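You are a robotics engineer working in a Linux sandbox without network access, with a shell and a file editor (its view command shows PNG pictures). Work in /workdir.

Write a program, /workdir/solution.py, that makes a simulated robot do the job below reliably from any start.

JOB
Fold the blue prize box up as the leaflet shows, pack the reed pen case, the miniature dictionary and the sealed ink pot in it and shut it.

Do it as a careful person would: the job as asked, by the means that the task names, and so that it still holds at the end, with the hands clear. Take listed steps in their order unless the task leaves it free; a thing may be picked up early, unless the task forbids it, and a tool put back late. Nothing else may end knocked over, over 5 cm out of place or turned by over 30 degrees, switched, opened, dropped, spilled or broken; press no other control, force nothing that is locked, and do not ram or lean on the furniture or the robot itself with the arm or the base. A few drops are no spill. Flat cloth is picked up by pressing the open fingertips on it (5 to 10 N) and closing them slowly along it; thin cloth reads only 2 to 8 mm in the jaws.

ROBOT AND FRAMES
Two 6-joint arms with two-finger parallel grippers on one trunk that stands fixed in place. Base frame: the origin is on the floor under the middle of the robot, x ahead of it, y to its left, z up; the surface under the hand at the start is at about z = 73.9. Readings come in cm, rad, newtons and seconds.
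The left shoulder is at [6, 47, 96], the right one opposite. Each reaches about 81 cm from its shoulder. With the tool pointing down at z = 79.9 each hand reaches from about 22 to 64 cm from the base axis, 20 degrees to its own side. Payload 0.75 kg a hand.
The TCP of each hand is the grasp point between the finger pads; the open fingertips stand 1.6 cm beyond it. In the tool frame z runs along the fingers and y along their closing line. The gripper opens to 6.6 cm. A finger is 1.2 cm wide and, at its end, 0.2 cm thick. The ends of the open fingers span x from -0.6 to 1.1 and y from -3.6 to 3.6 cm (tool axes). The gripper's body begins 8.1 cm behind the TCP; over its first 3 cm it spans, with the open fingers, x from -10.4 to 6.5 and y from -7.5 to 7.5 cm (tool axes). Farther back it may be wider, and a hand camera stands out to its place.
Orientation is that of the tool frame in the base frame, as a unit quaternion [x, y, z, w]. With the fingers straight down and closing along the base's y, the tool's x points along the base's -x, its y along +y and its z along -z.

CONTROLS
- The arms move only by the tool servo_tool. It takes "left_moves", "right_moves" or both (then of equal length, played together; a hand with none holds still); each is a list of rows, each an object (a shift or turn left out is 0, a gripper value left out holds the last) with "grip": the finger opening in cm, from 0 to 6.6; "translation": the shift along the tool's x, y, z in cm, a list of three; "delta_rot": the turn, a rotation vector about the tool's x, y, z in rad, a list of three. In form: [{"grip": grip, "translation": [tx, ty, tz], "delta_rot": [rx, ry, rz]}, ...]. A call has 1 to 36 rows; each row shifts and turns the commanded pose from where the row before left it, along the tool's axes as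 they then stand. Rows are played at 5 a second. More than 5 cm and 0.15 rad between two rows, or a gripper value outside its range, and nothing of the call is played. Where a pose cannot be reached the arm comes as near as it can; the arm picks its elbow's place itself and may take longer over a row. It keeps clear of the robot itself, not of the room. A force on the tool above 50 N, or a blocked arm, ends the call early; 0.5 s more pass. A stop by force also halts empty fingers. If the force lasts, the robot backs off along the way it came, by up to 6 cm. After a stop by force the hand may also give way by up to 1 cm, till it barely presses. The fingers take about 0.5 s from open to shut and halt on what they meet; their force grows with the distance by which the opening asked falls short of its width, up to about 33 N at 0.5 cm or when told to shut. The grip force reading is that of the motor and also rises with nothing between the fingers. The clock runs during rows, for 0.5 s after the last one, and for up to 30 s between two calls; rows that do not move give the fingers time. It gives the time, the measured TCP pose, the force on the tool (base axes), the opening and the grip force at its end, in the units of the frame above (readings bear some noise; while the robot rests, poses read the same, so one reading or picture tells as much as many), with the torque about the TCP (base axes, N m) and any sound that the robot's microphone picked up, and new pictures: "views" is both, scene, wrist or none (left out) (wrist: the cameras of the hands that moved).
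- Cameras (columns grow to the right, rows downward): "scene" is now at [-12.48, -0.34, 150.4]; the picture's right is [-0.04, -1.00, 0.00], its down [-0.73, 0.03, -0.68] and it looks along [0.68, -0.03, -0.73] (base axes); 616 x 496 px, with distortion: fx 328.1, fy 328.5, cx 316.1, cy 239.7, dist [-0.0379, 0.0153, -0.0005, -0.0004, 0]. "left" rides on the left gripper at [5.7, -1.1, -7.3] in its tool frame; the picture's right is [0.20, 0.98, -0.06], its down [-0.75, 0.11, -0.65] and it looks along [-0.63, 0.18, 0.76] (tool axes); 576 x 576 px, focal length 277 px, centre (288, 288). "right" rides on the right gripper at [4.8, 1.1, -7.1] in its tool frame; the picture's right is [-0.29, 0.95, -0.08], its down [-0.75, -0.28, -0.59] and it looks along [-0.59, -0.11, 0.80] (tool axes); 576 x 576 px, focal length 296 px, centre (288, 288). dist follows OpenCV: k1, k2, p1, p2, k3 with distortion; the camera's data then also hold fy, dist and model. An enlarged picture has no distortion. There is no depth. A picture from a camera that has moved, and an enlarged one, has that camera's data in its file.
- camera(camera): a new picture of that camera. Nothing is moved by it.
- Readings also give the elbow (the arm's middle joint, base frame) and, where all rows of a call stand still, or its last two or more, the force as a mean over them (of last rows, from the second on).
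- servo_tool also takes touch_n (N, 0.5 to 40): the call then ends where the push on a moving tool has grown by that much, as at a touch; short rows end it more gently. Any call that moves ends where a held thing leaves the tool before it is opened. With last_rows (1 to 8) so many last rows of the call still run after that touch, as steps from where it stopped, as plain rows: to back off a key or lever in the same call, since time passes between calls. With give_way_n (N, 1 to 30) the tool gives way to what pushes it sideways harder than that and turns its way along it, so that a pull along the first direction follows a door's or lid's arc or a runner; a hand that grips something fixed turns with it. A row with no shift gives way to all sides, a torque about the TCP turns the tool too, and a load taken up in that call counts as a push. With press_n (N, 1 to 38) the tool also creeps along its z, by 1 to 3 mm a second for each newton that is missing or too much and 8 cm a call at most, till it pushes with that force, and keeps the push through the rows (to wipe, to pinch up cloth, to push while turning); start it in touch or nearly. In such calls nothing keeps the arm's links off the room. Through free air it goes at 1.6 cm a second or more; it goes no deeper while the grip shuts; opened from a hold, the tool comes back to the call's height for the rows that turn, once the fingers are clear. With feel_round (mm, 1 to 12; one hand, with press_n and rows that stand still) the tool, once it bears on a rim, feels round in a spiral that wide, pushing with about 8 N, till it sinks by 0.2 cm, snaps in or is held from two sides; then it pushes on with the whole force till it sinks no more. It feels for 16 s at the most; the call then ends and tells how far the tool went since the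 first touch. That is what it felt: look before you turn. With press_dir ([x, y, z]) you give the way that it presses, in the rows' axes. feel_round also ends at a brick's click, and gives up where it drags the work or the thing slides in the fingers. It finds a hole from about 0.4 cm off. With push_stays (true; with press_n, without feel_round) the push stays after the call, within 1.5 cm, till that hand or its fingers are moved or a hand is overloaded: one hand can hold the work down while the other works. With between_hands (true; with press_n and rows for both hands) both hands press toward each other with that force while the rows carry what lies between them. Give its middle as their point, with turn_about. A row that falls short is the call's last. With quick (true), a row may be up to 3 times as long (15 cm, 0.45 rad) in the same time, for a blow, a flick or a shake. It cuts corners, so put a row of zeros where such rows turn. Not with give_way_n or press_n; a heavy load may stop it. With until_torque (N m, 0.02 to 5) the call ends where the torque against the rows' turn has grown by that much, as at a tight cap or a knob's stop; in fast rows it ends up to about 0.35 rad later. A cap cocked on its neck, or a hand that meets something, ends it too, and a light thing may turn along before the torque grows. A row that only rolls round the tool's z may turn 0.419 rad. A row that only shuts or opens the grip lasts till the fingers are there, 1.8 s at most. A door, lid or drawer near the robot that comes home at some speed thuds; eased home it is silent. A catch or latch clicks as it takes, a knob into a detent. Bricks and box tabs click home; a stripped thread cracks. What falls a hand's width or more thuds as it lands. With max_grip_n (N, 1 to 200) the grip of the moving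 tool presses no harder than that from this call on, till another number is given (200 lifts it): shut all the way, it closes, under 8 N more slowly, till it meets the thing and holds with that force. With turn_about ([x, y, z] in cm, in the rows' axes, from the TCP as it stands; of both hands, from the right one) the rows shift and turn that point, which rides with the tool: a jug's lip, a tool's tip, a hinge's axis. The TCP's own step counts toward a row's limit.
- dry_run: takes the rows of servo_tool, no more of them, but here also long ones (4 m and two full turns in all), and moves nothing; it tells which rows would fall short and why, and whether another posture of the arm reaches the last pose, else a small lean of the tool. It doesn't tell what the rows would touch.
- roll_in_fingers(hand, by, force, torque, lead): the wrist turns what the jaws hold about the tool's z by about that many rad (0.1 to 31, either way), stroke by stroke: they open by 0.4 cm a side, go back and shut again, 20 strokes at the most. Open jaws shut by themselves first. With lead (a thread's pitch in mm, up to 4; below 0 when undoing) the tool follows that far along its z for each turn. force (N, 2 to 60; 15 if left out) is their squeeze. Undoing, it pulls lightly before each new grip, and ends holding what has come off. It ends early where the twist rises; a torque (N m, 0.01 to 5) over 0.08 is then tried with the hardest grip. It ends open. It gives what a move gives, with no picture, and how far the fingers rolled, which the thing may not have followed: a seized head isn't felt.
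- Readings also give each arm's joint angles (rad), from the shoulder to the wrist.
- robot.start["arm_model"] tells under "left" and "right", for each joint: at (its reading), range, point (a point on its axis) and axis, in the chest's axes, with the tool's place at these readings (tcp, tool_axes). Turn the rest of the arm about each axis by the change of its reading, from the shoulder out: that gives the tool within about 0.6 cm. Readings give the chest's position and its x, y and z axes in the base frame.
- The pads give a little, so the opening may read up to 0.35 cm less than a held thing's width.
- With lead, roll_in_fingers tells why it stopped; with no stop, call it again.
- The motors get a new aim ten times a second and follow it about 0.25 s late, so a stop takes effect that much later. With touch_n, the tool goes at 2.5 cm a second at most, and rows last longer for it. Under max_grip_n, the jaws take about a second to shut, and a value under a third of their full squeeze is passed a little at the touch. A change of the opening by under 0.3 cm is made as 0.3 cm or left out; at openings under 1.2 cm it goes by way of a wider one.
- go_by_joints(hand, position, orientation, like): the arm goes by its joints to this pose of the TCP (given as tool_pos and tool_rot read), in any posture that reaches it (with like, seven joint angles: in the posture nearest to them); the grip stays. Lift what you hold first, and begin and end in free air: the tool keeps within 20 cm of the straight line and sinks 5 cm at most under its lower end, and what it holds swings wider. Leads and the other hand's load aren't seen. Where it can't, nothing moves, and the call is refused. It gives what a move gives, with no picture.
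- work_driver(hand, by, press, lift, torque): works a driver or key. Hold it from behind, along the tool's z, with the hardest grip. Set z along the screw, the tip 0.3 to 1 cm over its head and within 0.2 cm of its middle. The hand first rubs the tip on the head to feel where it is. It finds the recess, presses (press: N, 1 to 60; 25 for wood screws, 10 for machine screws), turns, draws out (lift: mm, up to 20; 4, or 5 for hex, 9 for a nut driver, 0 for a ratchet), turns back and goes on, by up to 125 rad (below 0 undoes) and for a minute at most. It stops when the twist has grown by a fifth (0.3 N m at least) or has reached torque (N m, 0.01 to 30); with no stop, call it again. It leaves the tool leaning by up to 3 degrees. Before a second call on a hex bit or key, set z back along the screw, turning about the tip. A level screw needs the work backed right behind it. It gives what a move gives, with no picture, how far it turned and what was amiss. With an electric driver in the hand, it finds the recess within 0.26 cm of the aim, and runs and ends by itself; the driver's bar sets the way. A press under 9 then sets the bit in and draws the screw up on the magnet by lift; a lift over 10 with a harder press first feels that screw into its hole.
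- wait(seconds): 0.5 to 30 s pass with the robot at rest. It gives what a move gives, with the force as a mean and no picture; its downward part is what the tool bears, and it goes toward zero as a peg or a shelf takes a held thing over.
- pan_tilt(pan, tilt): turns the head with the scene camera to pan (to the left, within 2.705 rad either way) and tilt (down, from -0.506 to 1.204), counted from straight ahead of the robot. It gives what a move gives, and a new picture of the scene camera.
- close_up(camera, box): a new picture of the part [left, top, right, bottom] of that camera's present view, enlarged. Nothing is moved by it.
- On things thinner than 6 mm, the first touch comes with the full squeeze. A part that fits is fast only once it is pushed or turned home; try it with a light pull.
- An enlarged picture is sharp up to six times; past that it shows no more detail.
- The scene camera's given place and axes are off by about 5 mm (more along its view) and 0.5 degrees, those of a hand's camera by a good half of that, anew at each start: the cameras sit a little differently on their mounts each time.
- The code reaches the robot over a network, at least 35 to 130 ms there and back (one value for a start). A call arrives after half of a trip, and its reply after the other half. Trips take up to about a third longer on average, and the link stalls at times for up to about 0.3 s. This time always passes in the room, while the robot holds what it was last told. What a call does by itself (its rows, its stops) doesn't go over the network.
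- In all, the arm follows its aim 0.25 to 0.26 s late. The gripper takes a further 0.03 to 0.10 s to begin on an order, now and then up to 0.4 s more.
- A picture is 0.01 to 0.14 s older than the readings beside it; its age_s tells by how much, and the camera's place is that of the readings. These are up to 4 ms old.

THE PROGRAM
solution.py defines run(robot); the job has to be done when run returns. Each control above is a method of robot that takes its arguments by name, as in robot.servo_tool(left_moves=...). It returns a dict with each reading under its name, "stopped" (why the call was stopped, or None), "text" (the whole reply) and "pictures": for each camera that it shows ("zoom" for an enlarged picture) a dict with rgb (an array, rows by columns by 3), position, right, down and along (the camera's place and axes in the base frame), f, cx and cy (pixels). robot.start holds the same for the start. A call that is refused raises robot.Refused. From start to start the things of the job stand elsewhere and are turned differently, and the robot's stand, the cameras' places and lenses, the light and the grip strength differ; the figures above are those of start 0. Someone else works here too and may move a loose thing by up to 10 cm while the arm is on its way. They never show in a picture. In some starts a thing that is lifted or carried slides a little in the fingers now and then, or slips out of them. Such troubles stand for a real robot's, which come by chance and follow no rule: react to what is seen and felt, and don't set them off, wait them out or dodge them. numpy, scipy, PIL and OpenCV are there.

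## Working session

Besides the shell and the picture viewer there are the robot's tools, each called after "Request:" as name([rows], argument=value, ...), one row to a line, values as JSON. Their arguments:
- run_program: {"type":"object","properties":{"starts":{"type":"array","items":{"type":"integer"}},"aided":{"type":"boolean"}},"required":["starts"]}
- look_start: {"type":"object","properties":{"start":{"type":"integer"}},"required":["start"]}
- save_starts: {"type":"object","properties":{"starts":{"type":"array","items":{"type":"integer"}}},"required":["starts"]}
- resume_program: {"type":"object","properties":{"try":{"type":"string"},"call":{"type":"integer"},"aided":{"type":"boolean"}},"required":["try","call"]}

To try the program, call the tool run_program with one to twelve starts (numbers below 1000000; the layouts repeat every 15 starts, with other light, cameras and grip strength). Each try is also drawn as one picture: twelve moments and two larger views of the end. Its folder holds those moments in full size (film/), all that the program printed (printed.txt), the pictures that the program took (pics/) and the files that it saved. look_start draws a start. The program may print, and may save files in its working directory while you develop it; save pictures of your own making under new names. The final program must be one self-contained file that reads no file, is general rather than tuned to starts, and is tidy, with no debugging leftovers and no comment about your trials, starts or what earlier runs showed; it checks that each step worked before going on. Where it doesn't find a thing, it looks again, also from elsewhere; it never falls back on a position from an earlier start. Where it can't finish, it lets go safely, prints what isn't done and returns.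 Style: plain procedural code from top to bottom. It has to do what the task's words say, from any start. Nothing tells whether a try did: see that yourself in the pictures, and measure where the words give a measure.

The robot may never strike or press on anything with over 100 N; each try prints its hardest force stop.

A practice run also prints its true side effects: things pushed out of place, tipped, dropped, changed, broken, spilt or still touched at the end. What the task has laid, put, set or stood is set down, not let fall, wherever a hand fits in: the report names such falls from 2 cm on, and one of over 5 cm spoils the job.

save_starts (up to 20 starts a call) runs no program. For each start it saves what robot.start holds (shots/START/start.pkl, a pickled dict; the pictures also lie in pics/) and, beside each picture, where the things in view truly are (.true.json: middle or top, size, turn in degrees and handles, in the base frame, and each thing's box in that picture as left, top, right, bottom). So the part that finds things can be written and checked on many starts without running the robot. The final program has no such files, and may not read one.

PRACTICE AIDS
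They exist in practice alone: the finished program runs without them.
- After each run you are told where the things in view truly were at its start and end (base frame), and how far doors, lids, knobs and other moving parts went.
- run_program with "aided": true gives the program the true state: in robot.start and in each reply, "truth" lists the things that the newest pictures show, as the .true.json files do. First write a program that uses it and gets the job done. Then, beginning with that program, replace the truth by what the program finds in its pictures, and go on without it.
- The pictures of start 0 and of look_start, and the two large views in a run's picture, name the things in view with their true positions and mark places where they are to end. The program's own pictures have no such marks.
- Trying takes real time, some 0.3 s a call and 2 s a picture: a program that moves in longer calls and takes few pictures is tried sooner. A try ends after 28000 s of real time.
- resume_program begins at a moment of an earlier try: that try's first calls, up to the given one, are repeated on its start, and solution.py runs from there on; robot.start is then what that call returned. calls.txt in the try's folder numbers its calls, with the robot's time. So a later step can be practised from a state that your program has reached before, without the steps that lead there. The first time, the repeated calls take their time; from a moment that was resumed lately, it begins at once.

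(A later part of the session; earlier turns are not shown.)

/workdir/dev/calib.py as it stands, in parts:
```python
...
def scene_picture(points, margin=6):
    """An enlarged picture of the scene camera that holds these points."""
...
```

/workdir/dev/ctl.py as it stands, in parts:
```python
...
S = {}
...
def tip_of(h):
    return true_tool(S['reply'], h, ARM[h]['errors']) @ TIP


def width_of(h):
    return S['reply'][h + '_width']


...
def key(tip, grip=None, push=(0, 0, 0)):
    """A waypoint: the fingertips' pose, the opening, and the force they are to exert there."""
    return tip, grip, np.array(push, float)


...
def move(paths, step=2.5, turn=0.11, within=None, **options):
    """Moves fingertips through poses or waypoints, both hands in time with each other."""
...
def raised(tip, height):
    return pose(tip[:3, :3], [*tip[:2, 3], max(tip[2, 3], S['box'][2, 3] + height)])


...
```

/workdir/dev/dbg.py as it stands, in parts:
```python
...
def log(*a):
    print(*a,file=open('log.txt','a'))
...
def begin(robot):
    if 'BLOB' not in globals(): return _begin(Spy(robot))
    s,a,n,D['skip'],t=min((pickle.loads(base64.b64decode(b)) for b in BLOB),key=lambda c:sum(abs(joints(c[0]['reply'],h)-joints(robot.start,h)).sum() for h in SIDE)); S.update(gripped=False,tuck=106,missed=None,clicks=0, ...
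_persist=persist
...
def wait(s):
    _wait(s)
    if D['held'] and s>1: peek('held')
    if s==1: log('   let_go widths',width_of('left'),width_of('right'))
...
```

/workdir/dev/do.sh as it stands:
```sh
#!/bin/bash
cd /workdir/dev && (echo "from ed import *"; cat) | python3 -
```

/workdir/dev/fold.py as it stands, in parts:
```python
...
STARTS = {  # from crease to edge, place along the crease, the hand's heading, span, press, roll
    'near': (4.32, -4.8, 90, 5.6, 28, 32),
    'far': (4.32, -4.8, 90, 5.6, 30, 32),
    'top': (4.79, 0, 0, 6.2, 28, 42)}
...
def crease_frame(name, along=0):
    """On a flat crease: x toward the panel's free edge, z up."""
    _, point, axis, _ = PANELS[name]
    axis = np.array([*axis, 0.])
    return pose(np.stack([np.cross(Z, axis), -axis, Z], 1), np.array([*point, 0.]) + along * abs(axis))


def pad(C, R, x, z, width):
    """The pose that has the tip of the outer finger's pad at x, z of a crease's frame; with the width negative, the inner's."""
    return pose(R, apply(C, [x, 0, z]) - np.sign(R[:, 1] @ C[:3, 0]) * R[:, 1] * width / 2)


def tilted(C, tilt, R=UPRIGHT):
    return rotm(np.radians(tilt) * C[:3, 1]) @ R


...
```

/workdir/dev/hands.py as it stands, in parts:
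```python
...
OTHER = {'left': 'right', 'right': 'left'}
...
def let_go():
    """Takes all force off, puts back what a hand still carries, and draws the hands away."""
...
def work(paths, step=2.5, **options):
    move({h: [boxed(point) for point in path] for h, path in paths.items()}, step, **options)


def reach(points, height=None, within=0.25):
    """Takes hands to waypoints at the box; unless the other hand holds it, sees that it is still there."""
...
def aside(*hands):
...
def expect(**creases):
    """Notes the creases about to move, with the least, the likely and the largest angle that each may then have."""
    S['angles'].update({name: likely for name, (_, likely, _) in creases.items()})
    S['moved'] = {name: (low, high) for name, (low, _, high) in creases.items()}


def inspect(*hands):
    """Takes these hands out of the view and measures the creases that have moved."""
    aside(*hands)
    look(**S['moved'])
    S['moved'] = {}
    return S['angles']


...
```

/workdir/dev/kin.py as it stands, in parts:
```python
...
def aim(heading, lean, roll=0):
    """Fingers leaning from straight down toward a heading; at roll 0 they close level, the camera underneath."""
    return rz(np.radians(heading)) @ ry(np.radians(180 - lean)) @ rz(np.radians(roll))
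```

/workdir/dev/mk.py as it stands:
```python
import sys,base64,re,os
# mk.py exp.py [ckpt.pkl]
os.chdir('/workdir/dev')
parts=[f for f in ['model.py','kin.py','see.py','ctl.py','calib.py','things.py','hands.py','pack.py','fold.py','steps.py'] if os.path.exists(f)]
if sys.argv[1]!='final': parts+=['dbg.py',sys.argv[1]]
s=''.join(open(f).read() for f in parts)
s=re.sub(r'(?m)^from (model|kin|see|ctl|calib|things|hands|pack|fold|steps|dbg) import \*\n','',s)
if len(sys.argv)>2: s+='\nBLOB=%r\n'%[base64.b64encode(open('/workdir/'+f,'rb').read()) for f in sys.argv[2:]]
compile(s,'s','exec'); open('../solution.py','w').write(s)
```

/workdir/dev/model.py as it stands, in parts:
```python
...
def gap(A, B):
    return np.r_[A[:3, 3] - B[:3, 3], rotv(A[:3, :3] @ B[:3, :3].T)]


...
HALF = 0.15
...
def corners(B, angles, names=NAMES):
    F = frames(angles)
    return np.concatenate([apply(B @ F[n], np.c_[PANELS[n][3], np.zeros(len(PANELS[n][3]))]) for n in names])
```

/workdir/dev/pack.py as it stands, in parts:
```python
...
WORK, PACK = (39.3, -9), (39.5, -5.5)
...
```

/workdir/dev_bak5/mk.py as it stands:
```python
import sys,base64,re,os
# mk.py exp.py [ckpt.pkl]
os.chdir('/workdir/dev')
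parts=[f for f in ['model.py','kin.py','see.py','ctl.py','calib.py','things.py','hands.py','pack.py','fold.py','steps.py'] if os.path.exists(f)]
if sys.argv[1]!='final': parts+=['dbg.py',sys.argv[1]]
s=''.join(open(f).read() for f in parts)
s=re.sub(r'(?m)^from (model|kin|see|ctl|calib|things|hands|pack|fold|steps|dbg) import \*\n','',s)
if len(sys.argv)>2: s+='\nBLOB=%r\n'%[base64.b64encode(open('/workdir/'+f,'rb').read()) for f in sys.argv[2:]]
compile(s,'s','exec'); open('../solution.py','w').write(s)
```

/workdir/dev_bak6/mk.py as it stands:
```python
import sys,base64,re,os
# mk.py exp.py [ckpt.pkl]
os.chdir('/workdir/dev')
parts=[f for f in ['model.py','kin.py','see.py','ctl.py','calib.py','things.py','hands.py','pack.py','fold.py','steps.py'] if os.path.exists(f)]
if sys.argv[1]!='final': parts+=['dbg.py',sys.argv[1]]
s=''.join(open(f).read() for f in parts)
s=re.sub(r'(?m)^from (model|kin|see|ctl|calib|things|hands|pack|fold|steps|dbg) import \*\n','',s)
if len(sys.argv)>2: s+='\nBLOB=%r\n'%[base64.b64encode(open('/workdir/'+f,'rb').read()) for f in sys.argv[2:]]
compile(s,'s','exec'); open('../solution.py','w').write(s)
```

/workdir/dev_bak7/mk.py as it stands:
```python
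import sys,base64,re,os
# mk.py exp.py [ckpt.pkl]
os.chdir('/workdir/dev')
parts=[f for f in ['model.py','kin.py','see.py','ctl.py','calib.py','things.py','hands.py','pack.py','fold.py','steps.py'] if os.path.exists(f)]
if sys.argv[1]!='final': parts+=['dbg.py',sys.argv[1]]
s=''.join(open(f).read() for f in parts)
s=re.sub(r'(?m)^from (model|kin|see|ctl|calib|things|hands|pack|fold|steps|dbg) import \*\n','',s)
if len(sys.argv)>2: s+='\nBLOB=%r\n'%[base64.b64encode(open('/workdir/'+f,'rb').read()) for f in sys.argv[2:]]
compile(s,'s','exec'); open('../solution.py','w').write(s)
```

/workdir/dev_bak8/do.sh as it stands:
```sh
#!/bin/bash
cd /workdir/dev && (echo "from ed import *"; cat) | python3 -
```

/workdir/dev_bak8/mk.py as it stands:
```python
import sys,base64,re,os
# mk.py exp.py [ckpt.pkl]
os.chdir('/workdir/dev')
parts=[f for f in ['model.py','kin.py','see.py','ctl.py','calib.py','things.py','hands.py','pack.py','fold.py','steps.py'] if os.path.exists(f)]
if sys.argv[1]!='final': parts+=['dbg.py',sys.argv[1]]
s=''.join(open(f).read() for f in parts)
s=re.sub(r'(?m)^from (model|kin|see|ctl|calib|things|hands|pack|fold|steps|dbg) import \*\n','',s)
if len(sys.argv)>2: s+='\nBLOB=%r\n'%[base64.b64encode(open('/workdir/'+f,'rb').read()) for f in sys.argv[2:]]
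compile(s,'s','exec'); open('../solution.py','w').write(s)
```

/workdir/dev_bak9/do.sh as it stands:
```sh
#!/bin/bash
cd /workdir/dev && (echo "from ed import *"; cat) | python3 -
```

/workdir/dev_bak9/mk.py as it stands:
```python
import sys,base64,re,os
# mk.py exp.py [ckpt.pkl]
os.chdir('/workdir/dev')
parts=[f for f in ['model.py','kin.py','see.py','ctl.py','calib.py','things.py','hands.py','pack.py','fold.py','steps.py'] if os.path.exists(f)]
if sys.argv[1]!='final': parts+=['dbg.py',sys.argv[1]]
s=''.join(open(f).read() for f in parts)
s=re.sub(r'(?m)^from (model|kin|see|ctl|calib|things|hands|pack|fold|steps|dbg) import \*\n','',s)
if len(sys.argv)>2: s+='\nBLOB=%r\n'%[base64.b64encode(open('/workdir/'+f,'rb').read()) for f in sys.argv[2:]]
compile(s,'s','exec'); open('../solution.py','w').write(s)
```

Request:
run_program(starts=[94,95], aided=true)

```text
start 94: the program ran to its end; ended at 511 s after 263 calls; force stops 0; side effects: none; picture: runs/113_start94/film.png
truly, at the start (base frame, cm): blue prize box middle [43.6, -11.6, 74.1], turned 26.0 degrees; reed pen case middle [57.6, 34.8, 75.0], turned 16.0 degrees; blue prize box inside top [43.5, -11.5, 74.2], turned 26.0 degrees; miniature dictionary middle [52.2, -32.3, 75.3], turned -94.0 degrees; sealed ink pot middle [42.1, -37.6, 75.4], turned -116.0 degrees; blue prize box lid flap middle [32.7, 10.8, 74.1], turned to 0.0 degrees (shut 90.0, open 0.0); blue prize box lid middle [36.2, 3.8, 74.1], turned to -0.0 degrees (shut 90.0, open 0.0); blue prize box right lid wing middle [44.9, 8.3, 74.1], turned to 0.0 degrees (shut 90.0, open 0.0); blue prize box left lid wing middle [27.2, -0.2, 74.1], turned to 0.0 degrees (shut 90.0, open 0.0); blue prize box back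 wall middle [39.8, -3.7, 74.1], turned to -0.0 degrees (shut 90.0, open 0.0); blue prize box left front ear middle [37.8, -24.5, 74.1], turned to -0.0 degrees (shut 90.0, open 0.0); blue prize box right back ear middle [49.5, 0.9, 74.1], turned to 0.0 degrees (shut 90.0, open 0.0); blue prize box inner wall middle [49.6, -24.0, 74.1], turned to 0.0 degrees (shut 90.0, open 0.0); blue prize box left back ear middle [30.1, -8.5, 74.1], turned to 0.0 degrees (shut 90.0, open 0.0); blue prize box wall top middle [48.5, -21.8, 74.1], turned to -0.0 degrees (shut 90.0, open 0.0); blue prize box front wall middle [47.4, -19.6, 74.1], turned to -0.0 degrees (shut 90.0, open 0.0)
truly, at the end (base frame, cm): blue prize box middle [39.9, -8.2, 74.1], turned 1.0 degrees; blue prize box inside top [39.9, -8.1, 74.2], turned 1.0 degrees; miniature dictionary middle [52.5, -36.7, 75.3], turned -90.0 degrees; sealed ink pot middle [42.1, -37.6, 75.4], turned -116.0 degrees; blue prize box lid flap middle [39.6, 16.7, 74.1], turned to 0.0 degrees (shut 90.0, open 0.0); blue prize box wall top middle [39.9, -14.6, 78.4], turned to 85.8 degrees (shut 90.0, open 0.0); blue prize box lid middle [39.7, 8.9, 74.1], turned to 0.2 degrees (shut 90.0, open 0.0); blue prize box front wall middle [39.9, -14.9, 76.2], turned to 89.3 degrees (shut 90.0, open 0.0); blue prize box left lid wing middle [29.9, 9.0, 74.1], turned to 0.0 degrees (shut 90.0, open 0.0); blue prize box left front ear middle [34.0, -14.7, 76.3], turned to 89.5 degrees (shut 90.0, open 0.0); blue prize box inner wall middle [39.9, -14.2, 76.3], turned to 93.2 degrees (shut 90.0, open 0.0); blue prize box right front ear middle [45.9, -14.5, 76.3], turned to 89.5 degrees (shut 90.0, open 0.0); blue prize box right lid wing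 middle [49.5, 9.3, 74.1], turned to 0.0 degrees (shut 90.0, open 0.0); blue prize box back wall middle [39.8, 0.6, 74.1], turned to -0.3 degrees (shut 90.0, open 0.0); blue prize box left side middle [31.2, -8.4, 76.2], turned to 89.0 degrees (shut 90.0, open 0.0); blue prize box left back ear middle [33.5, -1.8, 76.3], turned to 86.1 degrees (shut 90.0, open 0.0)
truly, parts that move: blue prize box lid flap turns from 90 (shut) to 0 (open) degrees: 0 at the start, 0 to 0 on the way, 0 at the end; blue prize box lid turns from 90 (shut) to 0 (open) degrees: -0 at the start, -0.1 to 0.2 on the way, 0.2 at the end; blue prize box right lid wing turns from 90 (shut) to 0 (open) degrees: 0 at the start, 0 to 0 on the way, 0 at the end; blue prize box left lid wing turns from 90 (shut) to 0 (open) degrees: 0 at the start, 0 to 0 on the way, 0 at the end; blue prize box back wall turns from 90 (shut) to 0 (open) degrees: -0 at the start, -0.5 to 0.1 on the way, -0.3 at the end; blue prize box left front ear turns from 90 (shut) to 0 (open) degrees: -0 at the start, -25.1 to 148 on the way, 89.5 at the end; blue prize box right back ear turns from 90 (shut) to 0 (open) degrees: 0 at the start, -24.6 to 147.7 on the way, 87 at the end; blue prize box inner wall turns from 90 (shut) to 0 (open) degrees: 0 at the start, 0 to 123.5 on the way, 93.2 at the end

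start 95: the program ran to its end; ended at 473 s after 285 calls; force stops 0; side effects: none; picture: runs/113_start95/film.png
truly, at the start (base frame, cm): blue prize box middle [46.7, -11.1, 74.7], turned 5.0 degrees; reed pen case middle [50.6, 27.3, 75.7], turned -39.0 degrees; blue prize box inside top [46.7, -10.9, 74.9], turned 5.0 degrees; miniature dictionary middle [51.7, -36.5, 75.8], turned -123.0 degrees; sealed ink pot middle [39.5, -40.1, 76.2], turned -124.0 degrees; blue prize box inner wall middle [47.9, -24.8, 74.7], turned to 0.0 degrees (shut 90.0, open 0.0); blue prize box left front ear middle [36.7, -21.1, 74.7], turned to -0.0 degrees (shut 90.0, open 0.0); blue prize box wall top middle [47.7, -22.3, 74.7], turned to -0.0 degrees (shut 90.0, open 0.0); blue prize box front wall middle [47.5, -19.9, 74.7], turned to -0.0 degrees (shut 90.0, open 0.0); blue prize box left lid wing middle [35.3, 5.4, 74.7], turned to 0.0 degrees (shut 90.0, open 0.0); blue prize box left side middle [35.9, -12.1, 74.7], turned to 0.0 degrees (shut 90.0, open 0.0); blue prize box left back ear middle [35.1, -3.3, 74.7], turned to 0.0 degrees (shut 90.0, open 0.0); blue prize box right front ear middle [58.3, -19.1, 74.7], turned to -0.0 degrees (shut 90.0, open 0.0); blue prize box lid middle [45.1, 6.0, 74.7], turned to -0.0 degrees (shut 90.0, open 0.0); blue prize box back wall middle [45.9, -2.3, 74.7], turned to -0.0 degrees (shut 90.0, open 0.0); blue prize box right side middle [57.4, -10.1, 74.7], turned to 0.0 degrees (shut 90.0, open 0.0)
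truly, at the end (base frame, cm): blue prize box middle [38.5, -8.4, 74.7], turned 0.0 degrees; reed pen case middle [50.6, 27.3, 75.7], turned -39.0 degrees; blue prize box inside top [38.5, -8.2, 74.9], turned 0.0 degrees; miniature dictionary middle [51.7, -36.5, 75.8], turned -123.0 degrees; sealed ink pot middle [39.5, -40.1, 76.2], turned -124.0 degrees; blue prize box lid flap middle [38.6, 16.6, 74.7], turned to 0.0 degrees (shut 90.0, open 0.0); blue prize box inner wall middle [38.5, -22.2, 74.7], turned to 0.0 degrees (shut 90.0, open 0.0); blue prize box wall top middle [38.5, -19.7, 74.7], turned to -0.0 degrees (shut 90.0, open 0.0); blue prize box lid middle [38.6, 8.7, 74.7], turned to 0.0 degrees (shut 90.0, open 0.0); blue prize box front wall middle [38.5, -17.2, 74.7], turned to 0.0 degrees (shut 90.0, open 0.0); blue prize box left lid wing middle [28.8, 9.0, 74.7], turned to 0.0 degrees (shut 90.0, open 0.0); blue prize box left front ear middle [27.7, -17.4, 75.1], turned to 0.2 degrees (shut 90.0, open 0.0); blue prize box right lid wing middle [48.4, 9.0, 74.7], turned to 0.0 degrees (shut 90.0, open 0.0); blue prize box right front ear middle [49.3, -17.5, 74.7], turned to 0.1 degrees (shut 90.0, open 0.0); blue prize box back wall middle [38.5, 0.4, 74.7], turned to -0.0 degrees (shut 90.0, open 0.0); blue prize box left back ear middle [27.8, 0.4, 75.1], turned to 0.0 degrees (shut 90.0, open 0.0)
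truly, parts that move: blue prize box inner wall turns from 90 (shut) to 0 (open) degrees: 0 at the start, 0 to 0 on the way, 0 at the end; blue prize box left front ear turns from 90 (shut) to 0 (open) degrees: -0 at the start, -0 to 0.2 on the way, 0.2 at the end; blue prize box wall top turns from 90 (shut) to 0 (open) degrees: -0 at the start, -0 to -0 on the way, -0 at the end; blue prize box front wall turns from 90 (shut) to 0 (open) degrees: -0 at the start, -0 to 0.1 on the way, 0 at the end; blue prize box left lid wing turns from 90 (shut) to 0 (open) degrees: 0 at the start, 0 to 0 on the way, 0 at the end; blue prize box left side turns from 90 (shut) to 0 (open) degrees: 0 at the start, 0 to 29.3 on the way, 9.4 at the end; blue prize box left back ear turns from 90 (shut) to 0 (open) degrees: 0 at the start, 0 to 0 on the way, 0 at the end; blue prize box right front ear turns from 90 (shut) to 0 (open) degrees: -0 at the start, -0 to 0.1 on the way, 0.1 at the end
failed start_fold near 95
failed start_fold near 109
failed start_fold near 133
failed start_fold near 152
failed start_fold near 176
failed start_fold far 221
failed start_fold far 240
failed start_fold far 255
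failed start_fold far 284
```

```bash
cd /workdir; ls runs/113_start9*/ck_{08,09,18}* 2>/dev/null; sed -n '/== 9/,$p' runs/113_start95/log.txt | grep -v "push \[ *-\?0\. *-\?0\. *-\?0\.\]" | grep -v " left goal" | sed 's/right goal//; s/  */ /g' | grep -v "\-1[0-9]\.[0-9]* [0-9]*\.[0-9]* *\] at" | cut -c1-150 | head -120
```

```text
runs/113_start94/ck_08_91.pkl
runs/113_start94/ck_09_109.pkl
runs/113_start94/ck_18_263.pkl
runs/113_start95/ck_08_79.pkl
runs/113_start95/ck_09_194.pkl
== 9 start_fold near #79 t114 real 80
 look #81 d0.0 s0.98 (39.3 -9.4 -0.3) 
 look #86 d0.0 s0.98 (39.4 -9.4 -0.3) 
 #87 [-9.96 -4.8 0.17] at [-9.88 -5.11 -0.08] push [ 0. 0. -28.] F [4.1, 8.2, 22.4] w 5.64 1.6
 #88 [-9.96 -4.8 0.11] at [-9.86 -5.13 -0.07] push [ 0. 0. -28.] F [-3.0, -2.0, 34.5] w 5.61 0.4
 #89 [-9.96 -4.8 0.06] at [-9.85 -5.12 -0.01] push [ 0. 0. -28.] F [-4.8, -3.8, 32.0] w 5.58 0.7
 #90 [-9.97 -4.8 0.06] at [-10.19 -5.07 0.1 ] push [ 0. 0. -28.] F [-7.8, -7.9, 29.9] w 4.65 13.2
 #91 [-9.93 -4.8 0.67] at [-9.95 -4.86 0.53] push [ 0. 0. -28.] F [-9.2, -7.5, 27.2] w 4.05 18.0
 look #95 d1.3 s0.87 (40.6 -9.2 -0.6) 
 FAILED start_fold near
== 9 start_fold near #95 t141 real 97
 look #97 d0.0 s0.96 (40.6 -9.2 -0.6) 
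 look #100 d0.0 s0.91 (40.6 -9.2 -0.6) 
 #101 [-9.96 -4.8 0.17] at [-9.87 -5.22 -0.07] push [ 0. 0. -28.] F [2.0, 5.9, 20.6] w 5.64 0.9
 #102 [-9.96 -4.8 0.11] at [-9.87 -5.25 -0.05] push [ 0. 0. -28.] F [-3.2, -2.2, 22.4] w 5.64 1.2
 #103 [-9.96 -4.8 0.06] at [-9.85 -5.24 -0.03] push [ 0. 0. -28.] F [-5.7, -3.8, 25.4] w 5.61 0.7
 #104 [-9.97 -4.8 0.06] at [-9.85 -5.23 0.09] push [ 0. 0. -28.] F [-8.5, -8.3, 30.3] w 5.49 11.3
 #105 [-9.93 -4.8 0.67] at [-9.88 -5.05 0.53] push [ 0. 0. -28.] F [-4.4, -3.7, 25.9] w 3.9 0.0
 look #109 d1.3 s0.86 (41.9 -9.2 -0.3) near=2 
 FAILED start_fold near
== 9 start_fold near #109 t166 real 113
 look #111 d0.0 s0.87 (41.9 -9.2 -0.3) 
 look #117 d0.0 s0.86 (41.9 -9.2 -0.3) 
 look #120 d0.4 s0.87 (39.5 -9.3 -0.5) 
 look #122 d0.0 s0.97 (39.5 -9.3 -0.5) 
 look #124 d0.0 s0.95 (39.5 -9.3 -0.5) 
 #125 [-9.96 -4.8 0.17] at [-9.78 -5.1 -0.12] push [ 0. 0. -28.] F [1.8, 8.3, 24.4] w 5.64 1.2
 #126 [-9.96 -4.8 0.11] at [-9.79 -5.13 -0.09] push [ 0. 0. -28.] F [-2.7, -2.8, 23.4] w 5.67 1.3
 #127 [-9.96 -4.8 0.06] at [-9.79 -5.13 -0.04] push [ 0. 0. -28.] F [-2.9, -4.3, 24.4] w 5.64 0.5
 #128 [-9.97 -4.8 0.06] at [-10.24 -4.97 0.1 ] push [ 0. 0. -28.] F [-9.4, -6.7, 28.7] w 4.11 14.0
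 #129 [-9.93 -4.8 0.67] at [-9.95 -4.9 0.5 ] push [ 0. 0. -28.] F [-8.6, -6.7, 27.1] w 4.02 20.2
 look #133 d1.3 s0.86 (40.8 -9.0 0.1) 
 FAILED start_fold near
== 9 start_fold near #133 t208 real 139
 look #135 d0.0 s0.97 (40.7 -9.0 0.0) 
 look #141 d0.0 s0.95 (40.8 -9.0 0.1) 
 #142 [-9.96 -4.8 0.17] at [-9.89 -5.05 -0.15] push [ 0. 0. -28.] F [2.1, 8.4, 28.8] w 5.64 1.3
 #143 [-9.96 -4.8 0.11] at [-9.92 -5.11 -0.07] push [ 0. 0. -28.] F [-3.5, -3.4, 23.2] w 5.64 0.9
 #144 [-9.96 -4.8 0.06] at [-9.91 -5.1 -0.04] push [ 0. 0. -28.] F [-5.3, -6.0, 25.8] w 5.61 0.0
 #145 [-9.97 -4.8 0.06] at [-9.87 -5.09 0.07] push [ 0. 0. -28.] F [-5.9, -5.4, 28.8] w 5.52 10.5
 #146 [-9.93 -4.8 0.67] at [-9.64 -4.91 0.61] push [ 0. 0. -28.] F [-9.3, -8.9, 28.7] w 5.4 9.1
 #147 [-9.87 -4.8 0.94] at [-9.53 -4.7 0.85] push [ 0. 0. -27.] F [-8.1, -5.0, 27.2] w 4.98 8.7
 #148 [-9.76 -4.8 1.25] at [-8.93 -4.65 0.73] push [ 0. 0. -24.] F [-3.1, -2.5, 19.9] w 2.94 0.1
 look #152 d1.9 s0.86 (42.6 -8.6 -0.2) EST near 7/2?
 FAILED start_fold near
== 9 start_fold near #152 t238 real 164
 look #154 d0.0 s0.86 (42.6 -8.6 -0.2) 
 look #156 d0.0 s0.84 (42.6 -8.6 -0.2) 
 look #159 d0.4 s0.87 (39.4 -9.3 -0.8) 
 look #161 d0.0 s0.98 (39.4 -9.3 -0.8) near=7 
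 look #167 d0.0 s0.93 (39.4 -9.3 -0.8) 
 #168 [-9.96 -4.8 0.17] at [-9.69 -5.16 -0.11] push [ 0. 0. -28.] F [1.8, 4.9, 21.0] w 5.64 1.2
 #169 [-9.96 -4.8 0.11] at [-9.71 -5.21 -0.09] push [ 0. 0. -28.] F [-1.3, -1.8, 22.3] w 5.67 2.2
 #170 [-9.96 -4.8 0.06] at [-9.7 -5.21 -0.03] push [ 0. 0. -28.] F [-3.1, -4.8, 24.1] w 5.64 1.1
 #171 [-9.97 -4.8 0.06] at [-10.12 -5.15 0.1 ] push [ 0. 0. -28.] F [-8.7, -5.0, 29.2] w 4.53 13.6
 #172 [-9.93 -4.8 0.67] at [-10. -5.03 0.51] push [ 0. 0. -28.] F [-9.2, -6.9, 28.8] w 4.02 15.7
 look #176 d1.2 s0.83 (40.6 -9.1 -0.2) 
 FAILED start_fold near
== 9 start_fold near #176 t281 real 199
 look #178 d0.0 s0.90 (40.6 -9.1 -0.2) 
 look #184 d0.0 s0.89 (40.6 -9.1 -0.2) 
 #185 [-9.96 -4.8 0.17] at [-9.7 -5.23 -0.14] push [ 0. 0. -28.] F [3.4, 7.4, 23.9] w 5.67 1.5
 #186 [-9.96 -4.8 0.11] at [-9.7 -5.24 -0.11] push [ 0. 0. -28.] F [-2.3, -1.9, 30.8] w 5.67 1.6
 #187 [-9.96 -4.8 0.06] at [-9.74 -5.27 -0.06] push [ 0. 0. -28.] F [-2.5, -1.9, 21.3] w 5.67 2.2
 #188 [-9.97 -4.8 0.06] at [-9.85 -5.28 0.07] push [ 0. 0. -28.] F [-5.5, -7.1, 29.3] w 5.22 12.8
 #189 [-9.93 -4.8 0.67] at [-9.79 -5.06 0.58] push [ 0. 0. -28.] F [-9.7, -8.1, 30.9] w 4.62 10.6
 #190 [-9.87 -4.8 0.94] at [-9.66 -4.79 0.72] push [ 0. 0. -27.] F [-10.1, -7.6, 27.2] w 4.02 12.8
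 look #194 d1.9 s0.83 (42.4 -8.7 -0.9) 
== 10 start_fold far #194 t309 real 220
 look #196 d0.0 s0.89 (42.4 -8.7 -0.9) 
 look #200 d0.0 s0.88 (42.4 -8.7 -0.9) 
 look #203 d0.3 s0.84 (39.5 -9.0 0.2) 
 look #205 d0.0 s0.84 (39.6 -9.0 0.2) 
 look #211 d0.0 s0.84 (39.6 -9.0 0.2) 
 #212 [ 9.96 -4.8 0.17] at [10.43 -4.81 0.09] push [ 0. 0. -30.] F [3.5, 2.3, 37.3] w 5.49 0.1
 #213 [ 9.96 -4.8 0.11] at [10.41 -4.81 0.05] push [ 0. 0. -30.] F [3.8, 1.6, 33.0] w 5.55 0.1
 #214 [ 9.96 -4.8 0.06] at [10.37 -4.8 0.01] push [ 0. 0. -30.] F [9.0, 6.6, 31.4] w 5.58 0.2
 #215 [ 9.97 -4.8 0.01] at [10.37 -4.8 -0.02] push [ 0. 0. -30.] F [10.7, 7.6, 32.9] w 5.55 0.0
 #216 [ 9.97 -4.8 0.1 ] at [10.47 -4.9 0.05] push [ 0. 0. -30.] F [14.7, 9.5, 30.4] w 4.11 16.1
 #217 [ 9.93 -4.8 0.67] at [ 9.9 -5.17 0.47] push [ 0. 0. -30.] F [14.3, 8.8, 28.3] w 4.08 15.3
 look #221 d1.1 s0.82 (38.5 -9.2 -1.1) 
 FAILED start_fold far
== 10 start_fold far #221 t356 real 251
 look #223 d0.0 s0.79 (38.5 -9.2 -1.1) 
 look #229 d0.0 s0.80 (38.5 -9.2 -1.1) 
 #230 [ 9.96 -4.8 0.17] at [10.25 -4.85 0.14] push [ 0. 0. -30.] F [-7.3, -5.5, 29.2] w 5.52 0.0
 #231 [ 9.96 -4.8 0.11] at [10.31 -4.85 0.09] push [ 0. 0. -30.] F [4.0, 3.1, 33.7] w 5.43 0.0
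 #232 [ 9.96 -4.8 0.06] at [10.27 -4.86 0.02] push [ 0. 0. -30.] F [6.1, 4.9, 33.6] w 5.49 0.1
 #233 [ 9.97 -4.8 0.01] at [10.25 -4.87 -0.01] push [ 0. 0. -30.] F [10.5, 7.1, 33.1] w 5.49 0.0
 #234 [ 9.97 -4.8 0.1 ] at [10.22 -4.87 0.07] push [ 0. 0. -30.] F [13.5, 7.4, 31.9] w 5.31 13.3
 #235 [ 9.93 -4.8 0.67] at [ 9.91 -5.1 0.56] push [ 0. 0. -30.] F [14.1, 7.7, 30.8] w 4.95 11.3
 #236 [ 9.87 -4.8 0.94] at [ 9.19 -5.15 0.55] push [ 0. 0. -29.] F [3.7, 5.9, 31.7] w 3.03 0.0
 look #240 d0.5 s0.88 (38.2 -9.3 -2.3) 
 FAILED start_fold far
== 10 start_fold far #240 t390 real 272
 look #242 d0.0 s0.86 (38.2 -9.3 -2.3) 
 look #244 d0.0 s0.87 (38.1 -9.3 -2.3) 
 #245 [ 9.96 -4.8 0.17] at [10.13 -4.91 0.11] push [ 0. 0. -30.] F [-9.1, -7.8, 33.8] w 5.46 0.0
 #246 [ 9.96 -4.8 0.11] at [10.15 -4.89 0.07] push [ 0. 0. -30.] F [4.2, 1.4, 36.8] w 5.43 0.1
 #247 [ 9.96 -4.8 0.06] at [10.11 -4.88 0.03] push [ 0. 0. -30.] F [4.8, 3.8, 34.3] w 5.49 0.1
 #248 [ 9.97 -4.8 0.01] at [10.11 -4.88 -0.01] push [ 0. 0. -30.] F [4.5, 2.2, 35.9] w 5.46 0.0
 #249 [ 9.97 -4.8 0.06] at [10.16 -4.88 0.01] push [ 0. 0. -30.] F [10.9, 5.8, 34.4] w 5.58 0.0
 #250 [ 9.97 -4.8 0.15] at [10.42 -4.93 0.12] push [ 0. 0. -30.] F [11.9, 6.5, 32.2] w 4.02 19.6
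 #251 [ 9.93 -4.8 0.67] at [10.09 -5.1 0.48] push [ 0. 0. -30.] F [13.4, 9.0, 29.9] w 3.99 19.7
 look #255 d0.9 s0.86 (37.3 -9.3 -3.5) 
 FAILED start_fold far
== 10 start_fold far #255 t421 real 293
 look #257 d0.0 s0.83 (37.3 -9.3 -3.5) 
 look #263 d0.0 s0.81 (37.3 -9.3 -3.5) 
 look #266 d0.2 s0.80 (39.2 -9.2 -0.1) 
 look #268 d0.0 s0.84 (39.2 -9.1 -0.1) 
 look #273 d0.0 s0.86 (39.2 -9.2 -0.1) 
 #274 [ 9.96 -4.8 0.17] at [10.4 -4.84 0.1 ] push [ 0. 0. -30.] F [5.0, 2.9, 38.3] w 5.43 0.0
 #275 [ 9.96 -4.8 0.11] at [10.37 -4.87 0.05] push [ 0. 0. -30.] F [6.4, 4.2, 33.6] w 5.49 0.1
 #276 [ 9.96 -4.8 0.06] at [10.35 -4.86 0. ] push [ 0. 0. -30.] F [8.4, 4.9, 32.5] w 5.52 0.0
 #277 [ 9.97 -4.8 0.01] at [10.35 -4.86 0.01] push [ 0. 0. -30.] F [14.6, 8.4, 32.2] w 5.55 0.0
 #278 [ 9.97 -4.8 0.1 ] at [10.23 -4.84 0.07] push [ 0. 0. -30.] F [13.4, 8.3, 33.3] w 5.28 9.9
 #279 [ 9.93 -4.8 0.67] at [ 9.94 -4.98 0.56] push [ 0. 0. -30.] F [12.5, 8.3, 31.6] w 5.22 10.4
 #280 [ 9.87 -4.8 0.94] at [ 8.99 -4.97 0.54] push [ 0. 0. -29.] F [2.1, 6.3, 33.2] w 3.0 0.1
 look #284 d0.2 s0.84 (39.1 -9.1 -0.7) 
```

```bash
cd /workdir; cat > dev/e3.py <<'E'
def true_angle(name):
    scene_picture(corners(S['box'],S['angles'],[name if name!='top' else 'inner']).mean(0)[None],0); t=S['robot'].fresh
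    return '%.1f'%t[name]['now']+('+%.1f'%t['inner']['now'] if name=='top' and 'inner' in t else '') if name in t else '?'
def bench(name,sq,stages,dwell=0,more=0):
    h,(length, along, heading, span, press, roll) = 'right',STARTS[name]; press+=more
    C = crease_frame(name, along)
    def at(tilt, z, grip, force, out=0):
        return key(pad(C, tilted(C, tilt, aim(heading, 0)), length - span - 0.1 + out, z, 0.2 - span), grip, -force * Z)
    _persist(slide_box, WORK, 1.7 if along else 3)
    aside(OTHER[h])
    reach({h: at(6, 1.5, 6.6, 0, 0.5 * span - 2.6)}, within=0.15); B=S['box'].copy()
    expect(**{name: (0, 10, 38)})
    landing = [at(6, z, 6.6, force, 0.5 * span - 2.6) for z, force in ((0.85, 0), (0.5, 2))]
    work({h: landing + [at(6, 0.45, span, force) for force in (2, 2, 2, 10, 20, press)]}, 0.3)
    for tilt in range(5, -2, -1):
        work({h: [at(tilt, max(0.1 * tilt - 0.15, HALF), span, press)]})
        if (S['box'] @ C)[:3, 1] @ S['reply'][h + '_ft_torque'] > -0.05 and tilt < 5: break
    o='t%d w%.2f'%(tilt,width_of(h))
    work({h: [at(tilt-d, HALF, 3, press) for d in (0,0,.5,1,1.5,2)]}, max_grip_n=sq); tilt-=2; o+=' %.2f/%.0f |'%(width_of(h),S['reply'][h+'_grasp_force'])
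    for last, relief in stages:
        press -= relief
        work({h: [at(a, 0.2, 3, press) for a in range(last, tilt, 3)][::-1] or [at(last,.2,3,press)]}); tilt = last
        o+=' %d:%s/%.2f/%.0f/F%.0f'%(last,true_angle(name),width_of(h),S['reply'][h+'_grasp_force'],np.linalg.norm(S['reply'][h+'_wrist_force']))
        if width_of(h) < span - 1.2: o+=' POP'; break
    else:
        if dwell: wait(dwell); o+=' dwell %s/%.2f'%(true_angle(name),width_of(h))
    move({h: [key(tip_of(h), 3, -press * k * Z) for k in (0.7, 0.4)] + [key(tip_of(h), width_of(h) + 0.4)] * 2})
    move({h: [raised(tip_of(h), 4)]}, 0.7, max_grip_n=200)
    inspect(h); d=gap(S['box'],B)
    log('BENCH',name,sq,more,o,'| rest %s est %.1f moved %.1f'%(true_angle(name),S['angles'][name],np.hypot(*d[:2])))
    return S['angles'][name]
def attempt(*a):
    try: return bench(*a)
    except RuntimeError as e: log('BENCH',a[:2],str(e)[:80]); let_go(); inspect(); return 0
def run(robot):
    begin(robot)
    full=[(-5,0),(-10,0),(-14,1),(-18,1),(-23,2),(-32,3)]
    for name in STARTS:
        for a in ((11,full[:2],7),(11,full),(11,full),(13,full,0,6),(13,full,0,6)):
            if attempt(name,*a)>9: break
E
python3 dev/mk.py e3.py runs/113_start95/ck_08_79.pkl
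```

```text
(no output)
```

Request:
resume_program(try="113_start95", call=79, aided=true)

```text
start 95: the program ran to its end; ended at 603 s after 330 calls; force stops 0; side effects: none; picture: runs/114_start95/film.png
truly, at the start (base frame, cm): blue prize box middle [46.7, -11.1, 74.7], turned 5.0 degrees; reed pen case middle [50.6, 27.3, 75.7], turned -39.0 degrees; blue prize box inside top [46.7, -10.9, 74.9], turned 5.0 degrees; miniature dictionary middle [51.7, -36.5, 75.8], turned -123.0 degrees; sealed ink pot middle [39.5, -40.1, 76.2], turned -124.0 degrees; blue prize box inner wall middle [47.9, -24.8, 74.7], turned to 0.0 degrees (shut 90.0, open 0.0); blue prize box left front ear middle [36.7, -21.1, 74.7], turned to -0.0 degrees (shut 90.0, open 0.0); blue prize box wall top middle [47.7, -22.3, 74.7], turned to -0.0 degrees (shut 90.0, open 0.0); blue prize box front wall middle [47.5, -19.9, 74.7], turned to -0.0 degrees (shut 90.0, open 0.0); blue prize box left lid wing middle [35.3, 5.4, 74.7], turned to 0.0 degrees (shut 90.0, open 0.0); blue prize box left side middle [35.9, -12.1, 74.7], turned to 0.0 degrees (shut 90.0, open 0.0); blue prize box left back ear middle [35.1, -3.3, 74.7], turned to 0.0 degrees (shut 90.0, open 0.0); blue prize box right front ear middle [58.3, -19.1, 74.7], turned to -0.0 degrees (shut 90.0, open 0.0); blue prize box lid middle [45.1, 6.0, 74.7], turned to -0.0 degrees (shut 90.0, open 0.0); blue prize box back wall middle [45.9, -2.3, 74.7], turned to -0.0 degrees (shut 90.0, open 0.0); blue prize box right side middle [57.4, -10.1, 74.7], turned to 0.0 degrees (shut 90.0, open 0.0)
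truly, at the end (base frame, cm): blue prize box middle [39.1, -7.1, 74.7], turned 2.0 degrees; reed pen case middle [50.6, 27.3, 75.7], turned -39.0 degrees; blue prize box inside top [39.1, -7.0, 74.9], turned 2.0 degrees; miniature dictionary middle [51.7, -36.5, 75.8], turned -123.0 degrees; sealed ink pot middle [39.5, -40.1, 76.2], turned -124.0 degrees; blue prize box lid flap middle [38.4, 17.8, 74.7], turned to -0.0 degrees (shut 90.0, open 0.0); blue prize box inner wall middle [39.5, -20.9, 74.7], turned to -0.2 degrees (shut 90.0, open 0.0); blue prize box lid middle [38.6, 10.0, 74.7], turned to 0.0 degrees (shut 90.0, open 0.0); blue prize box wall top middle [39.5, -18.4, 74.7], turned to 0.2 degrees (shut 90.0, open 0.0); blue prize box left lid wing middle [28.8, 10.0, 74.7], turned to 0.0 degrees (shut 90.0, open 0.0); blue prize box front wall middle [39.4, -16.0, 74.7], turned to -0.0 degrees (shut 90.0, open 0.0); blue prize box left front ear middle [28.7, -16.5, 75.1], turned to -0.0 degrees (shut 90.0, open 0.0); blue prize box right lid wing middle [48.4, 10.5, 74.7], turned to 0.0 degrees (shut 90.0, open 0.0); blue prize box back wall middle [38.9, 1.7, 74.7], turned to -0.0 degrees (shut 90.0, open 0.0); blue prize box right front ear middle [50.2, -15.8, 74.9], turned to 0.0 degrees (shut 90.0, open 0.0); blue prize box left back ear middle [28.1, 1.3, 75.1], turned to -0.0 degrees (shut 90.0, open 0.0)
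truly, parts that move: blue prize box inner wall turns from 90 (shut) to 0 (open) degrees: 0 at the start, -0.2 to 11.9 on the way, -0.2 at the end; blue prize box left front ear turns from 90 (shut) to 0 (open) degrees: -0 at the start, -0 to -0 on the way, -0 at the end; blue prize box wall top turns from 90 (shut) to 0 (open) degrees: -0 at the start, -0 to 11.9 on the way, 0.2 at the end; blue prize box front wall turns from 90 (shut) to 0 (open) degrees: -0 at the start, -0.1 to 0.1 on the way, -0 at the end; blue prize box left lid wing turns from 90 (shut) to 0 (open) degrees: 0 at the start, 0 to 0 on the way, 0 at the end; blue prize box left side turns from 90 (shut) to 0 (open) degrees: 0 at the start, 0 to 29.1 on the way, 10.9 at the end; blue prize box left back ear turns from 90 (shut) to 0 (open) degrees: 0 at the start, 0 to 0 on the way, -0 at the end; blue prize box right front ear turns from 90 (shut) to 0 (open) degrees: -0 at the start, -0 to -0 on the way, 0 at the end
```

```bash
cd /workdir; grep BENCH runs/114_start95/log.txt
```

```text
BENCH near 11 0 t4 w5.61 5.40/9 | -5:11.6/5.37/10/F29 -10:17.1/5.13/9/F29 dwell 16.9/4.89 | rest 4.4 est 5.0 moved 1.3
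BENCH near 11 0 t4 w5.64 5.52/10 | -5:16.1/5.43/10/F28 -10:22.1/5.31/10/F31 -14:25.7/4.92/8/F28 -18:27.1/4.08/9/F26 POP | rest 9.1 est 9.0 moved 1.9
BENCH near 11 0 t4 w5.61 5.31/9 | -5:20.4/5.25/10/F29 -10:23.4/4.71/9/F32 -14:27.0/4.47/9/F30 -18:29.1/4.08/9/F30 POP | rest ? est 10.6 moved 1.8
BENCH far 11 0 t3 w5.49 5.40/11 | -5:9.3/5.37/9/F34 -10:14.7/5.31/10/F32 dwell 14.6/5.31 | rest ? est -0.1 moved 0.7
BENCH far 11 0 t2 w5.55 5.43/10 | -5:8.5/5.40/9/F34 -10:14.0/5.37/11/F34 -14:0.1/2.91/0/F31 POP | rest ? est -0.1 moved 0.1
BENCH far 11 0 t2 w5.55 5.34/10 | -5:8.2/5.31/9/F34 -10:14.4/5.28/10/F34 -14:0.1/2.88/0/F31 POP | rest ? est -0.0 moved 0.2
BENCH far 13 6 t2 w5.55 5.37/13 | -5:8.4/5.34/12/F40 -10:14.2/5.31/11/F39 -14:0.0/2.97/0/F39 POP | rest ? est -0.1 moved 0.3
BENCH far 13 6 t3 w5.46 5.40/11 | -5:9.4/5.37/13/F38 -10:14.8/5.31/12/F40 -14:19.7/5.28/11/F39 -18:23.2/4.71/9/F35 -23:3.2/2.79/0/F31 POP | rest ? est 4.8 moved 0.8
BENCH top 11 0 t2 w6.21 5.73/10 | -5:4.9+4.5/5.67/9/F30 -10:8.0+7.5/5.61/9/F30 dwell 7.9+7.5/5.58 | rest 0.1+0.2 est -0.3 moved 0.3
BENCH top 11 0 t3 w6.15 5.61/9 | -5:5.5+4.9/5.58/10/F29 -10:8.6+8.0/5.55/9/F32 -14:10.8+10.3/5.46/9/F32 -18:11.8+11.7/4.86/8/F30 POP | rest 0.4+0.1 est -0.2 moved 1.5
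BENCH top 11 0 t3 w6.15 5.67/9 | -5:5.5+4.9/5.64/10/F31 -10:8.5+7.9/5.61/9/F32 -14:10.6+10.4/5.34/9/F32 -18:11.9+11.6/4.89/8/F30 POP | rest 0.2+0.3 est -0.2 moved 1.2
BENCH top 13 6 t3 w6.09 5.40/12 | -5:5.4+5.0/5.37/11/F33 -10:8.2+7.8/5.28/12/F38 -14:9.5+9.7/4.89/10/F35 POP | rest 0.3+0.1 est -0.2 moved 1.0
BENCH top 13 6 t2 w6.15 5.55/12 | -5:4.6+4.4/5.49/11/F36 -10:7.6+7.4/5.43/12/F38 -14:8.9+9.3/4.80/10/F34 POP | rest 0.2+-0.2 est -0.4 moved 1.1
```

```bash
cd /workdir
dev/do.sh <<'E'
sub('e3.py',"if width_of(h) < span - 1.2: o+=' POP'; break","if width_of(h) < length - 0.8: o+=' POP'; break")
sub('e3.py',"for a in ((11,full[:2],7),(11,full),(11,full),(13,full,0,6),(13,full,0,6)):","for a in ((22,full),(28,full),(17,full)):")
sub('e3.py',"    return S['angles'][name]\n","    return S['angles'][name]+S['angles']['inner']*(name=='top')\n")
E
ls runs/098_start74/ck_08* runs/098_start82/ck_08* runs/09[01]*/ck_08* ; python3 dev/mk.py e3.py runs/113_start95/ck_08_79.pkl runs/098_start74/ck_08* runs/098_start82/ck_08* runs/113_start94/ck_08_91.pkl
```

```text
runs/098_start74/ck_08_112.pkl
runs/098_start82/ck_08_91.pklls: cannot access 'runs/09[01]*/ck_08*': No such file or directory
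```

Request:
resume_program(try="113_start95", call=79, aided=true)

```text
start 95: the program ran to its end; ended at 383 s after 200 calls; force stops 0; side effects: none; picture: runs/115_start95/film.png
truly, at the start (base frame, cm): blue prize box middle [46.7, -11.1, 74.7], turned 5.0 degrees; reed pen case middle [50.6, 27.3, 75.7], turned -39.0 degrees; blue prize box inside top [46.7, -10.9, 74.9], turned 5.0 degrees; miniature dictionary middle [51.7, -36.5, 75.8], turned -123.0 degrees; sealed ink pot middle [39.5, -40.1, 76.2], turned -124.0 degrees; blue prize box inner wall middle [47.9, -24.8, 74.7], turned to 0.0 degrees (shut 90.0, open 0.0); blue prize box left front ear middle [36.7, -21.1, 74.7], turned to -0.0 degrees (shut 90.0, open 0.0); blue prize box wall top middle [47.7, -22.3, 74.7], turned to -0.0 degrees (shut 90.0, open 0.0); blue prize box front wall middle [47.5, -19.9, 74.7], turned to -0.0 degrees (shut 90.0, open 0.0); blue prize box left lid wing middle [35.3, 5.4, 74.7], turned to 0.0 degrees (shut 90.0, open 0.0); blue prize box left side middle [35.9, -12.1, 74.7], turned to 0.0 degrees (shut 90.0, open 0.0); blue prize box left back ear middle [35.1, -3.3, 74.7], turned to 0.0 degrees (shut 90.0, open 0.0); blue prize box right front ear middle [58.3, -19.1, 74.7], turned to -0.0 degrees (shut 90.0, open 0.0); blue prize box lid middle [45.1, 6.0, 74.7], turned to -0.0 degrees (shut 90.0, open 0.0); blue prize box back wall middle [45.9, -2.3, 74.7], turned to -0.0 degrees (shut 90.0, open 0.0); blue prize box right side middle [57.4, -10.1, 74.7], turned to 0.0 degrees (shut 90.0, open 0.0)
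truly, at the end (base frame, cm): blue prize box middle [39.1, -6.8, 74.7], turned -1.0 degrees; reed pen case middle [50.6, 27.3, 75.7], turned -39.0 degrees; blue prize box inside top [39.1, -6.6, 74.9], turned -1.0 degrees; miniature dictionary middle [51.7, -36.5, 75.8], turned -123.0 degrees; sealed ink pot middle [39.5, -40.1, 76.2], turned -124.0 degrees; blue prize box lid flap middle [39.4, 18.2, 74.7], turned to -0.0 degrees (shut 90.0, open 0.0); blue prize box inner wall middle [38.9, -20.5, 74.7], turned to 0.0 degrees (shut 90.0, open 0.0); blue prize box lid middle [39.3, 10.3, 74.7], turned to -0.0 degrees (shut 90.0, open 0.0); blue prize box wall top middle [38.9, -18.1, 74.7], turned to -0.0 degrees (shut 90.0, open 0.0); blue prize box left lid wing middle [29.5, 10.7, 74.7], turned to 0.0 degrees (shut 90.0, open 0.0); blue prize box front wall middle [39.0, -15.6, 74.7], turned to -0.0 degrees (shut 90.0, open 0.0); blue prize box left front ear middle [28.3, -15.7, 75.4], turned to -0.0 degrees (shut 90.0, open 0.0); blue prize box right lid wing middle [49.1, 10.5, 74.7], turned to 0.0 degrees (shut 90.0, open 0.0); blue prize box right front ear middle [49.7, -16.0, 75.4], turned to 0.0 degrees (shut 90.0, open 0.0); blue prize box back wall middle [39.2, 2.0, 74.7], turned to 0.0 degrees (shut 90.0, open 0.0); blue prize box left back ear middle [28.5, 2.1, 75.4], turned to 0.0 degrees (shut 90.0, open 0.0)
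truly, parts that move: blue prize box inner wall turns from 90 (shut) to 0 (open) degrees: 0 at the start, 0 to 13.2 on the way, 0 at the end; blue prize box left front ear turns from 90 (shut) to 0 (open) degrees: -0 at the start, -0 to -0 on the way, -0 at the end; blue prize box wall top turns from 90 (shut) to 0 (open) degrees: -0 at the start, -0.5 to 1.8 on the way, -0 at the end; blue prize box front wall turns from 90 (shut) to 0 (open) degrees: -0 at the start, -0.1 to 0.5 on the way, -0 at the end; blue prize box left lid wing turns from 90 (shut) to 0 (open) degrees: 0 at the start, 0 to 0 on the way, 0 at the end; blue prize box left side turns from 90 (shut) to 0 (open) degrees: 0 at the start, 0 to 43.7 on the way, 17.3 at the end; blue prize box left back ear turns from 90 (shut) to 0 (open) degrees: 0 at the start, 0 to 0 on the way, 0 at the end; blue prize box right front ear turns from 90 (shut) to 0 (open) degrees: -0 at the start, -0 to -0 on the way, 0 at the end
```

```bash
cd /workdir; grep BENCH runs/115_start95/log.txt
```

```text
BENCH near 22 0 t4 w5.61 4.08/14 | -5:9.9/4.08/21/F29 -10:14.5/4.02/20/F30 -14:18.4/4.02/20/F29 -18:21.6/4.02/20/F29 -23:26.1/4.02/19/F28 -32:4.3/3.09/0/F23 POP | rest 6.2 est 6.1 moved 2.3
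BENCH near 28 0 t4 w5.55 3.99/26 | -5:17.5/3.93/24/F29 -10:22.8/3.81/20/F32 -14:26.5/3.81/20/F31 -18:30.2/3.81/20/F30 -23:34.9/3.78/20/F29 -32:43.7/3.75/19/F28 | rest ? est 17.1 moved 2.3
BENCH far 22 0 t2 w5.58 3.96/20 | -5:6.9/3.96/21/F31 -10:11.3/3.96/20/F31 -14:15.3/3.96/20/F32 -18:19.4/3.96/20/F30 -23:24.4/3.96/20/F26 -32:8.1/3.06/0/F17 POP | rest ? est 8.1 moved 1.0
BENCH far 28 0 t2 w5.52 3.78/22 | -5:17.5/3.78/20/F33 -10:22.6/3.78/21/F32 -14:26.5/3.78/20/F32 -18:30.2/3.78/21/F30 -23:35.8/3.78/20/F29 -32:45.3/3.78/20/F23 | rest ? est 18.2 moved 1.0
BENCH top 22 0 t2 w6.18 3.78/21 | -5:-0.1+8.7/3.78/21/F29 POP | rest -0.2+0.2 est -0.5 moved 1.5
BENCH top 28 0 t2 w6.15 3.03/2 | -5:-0.2+0.2/2.97/0/F28 POP | rest -0.1+0.1 est -0.5 moved 1.4
BENCH top 17 0 t3 w6.15 4.80/13 | -5:1.2+8.1/4.17/12/F29 -10:0.4+13.2/3.87/15/F29 POP | rest -0.0+0.0 est -0.5 moved 1.3
```

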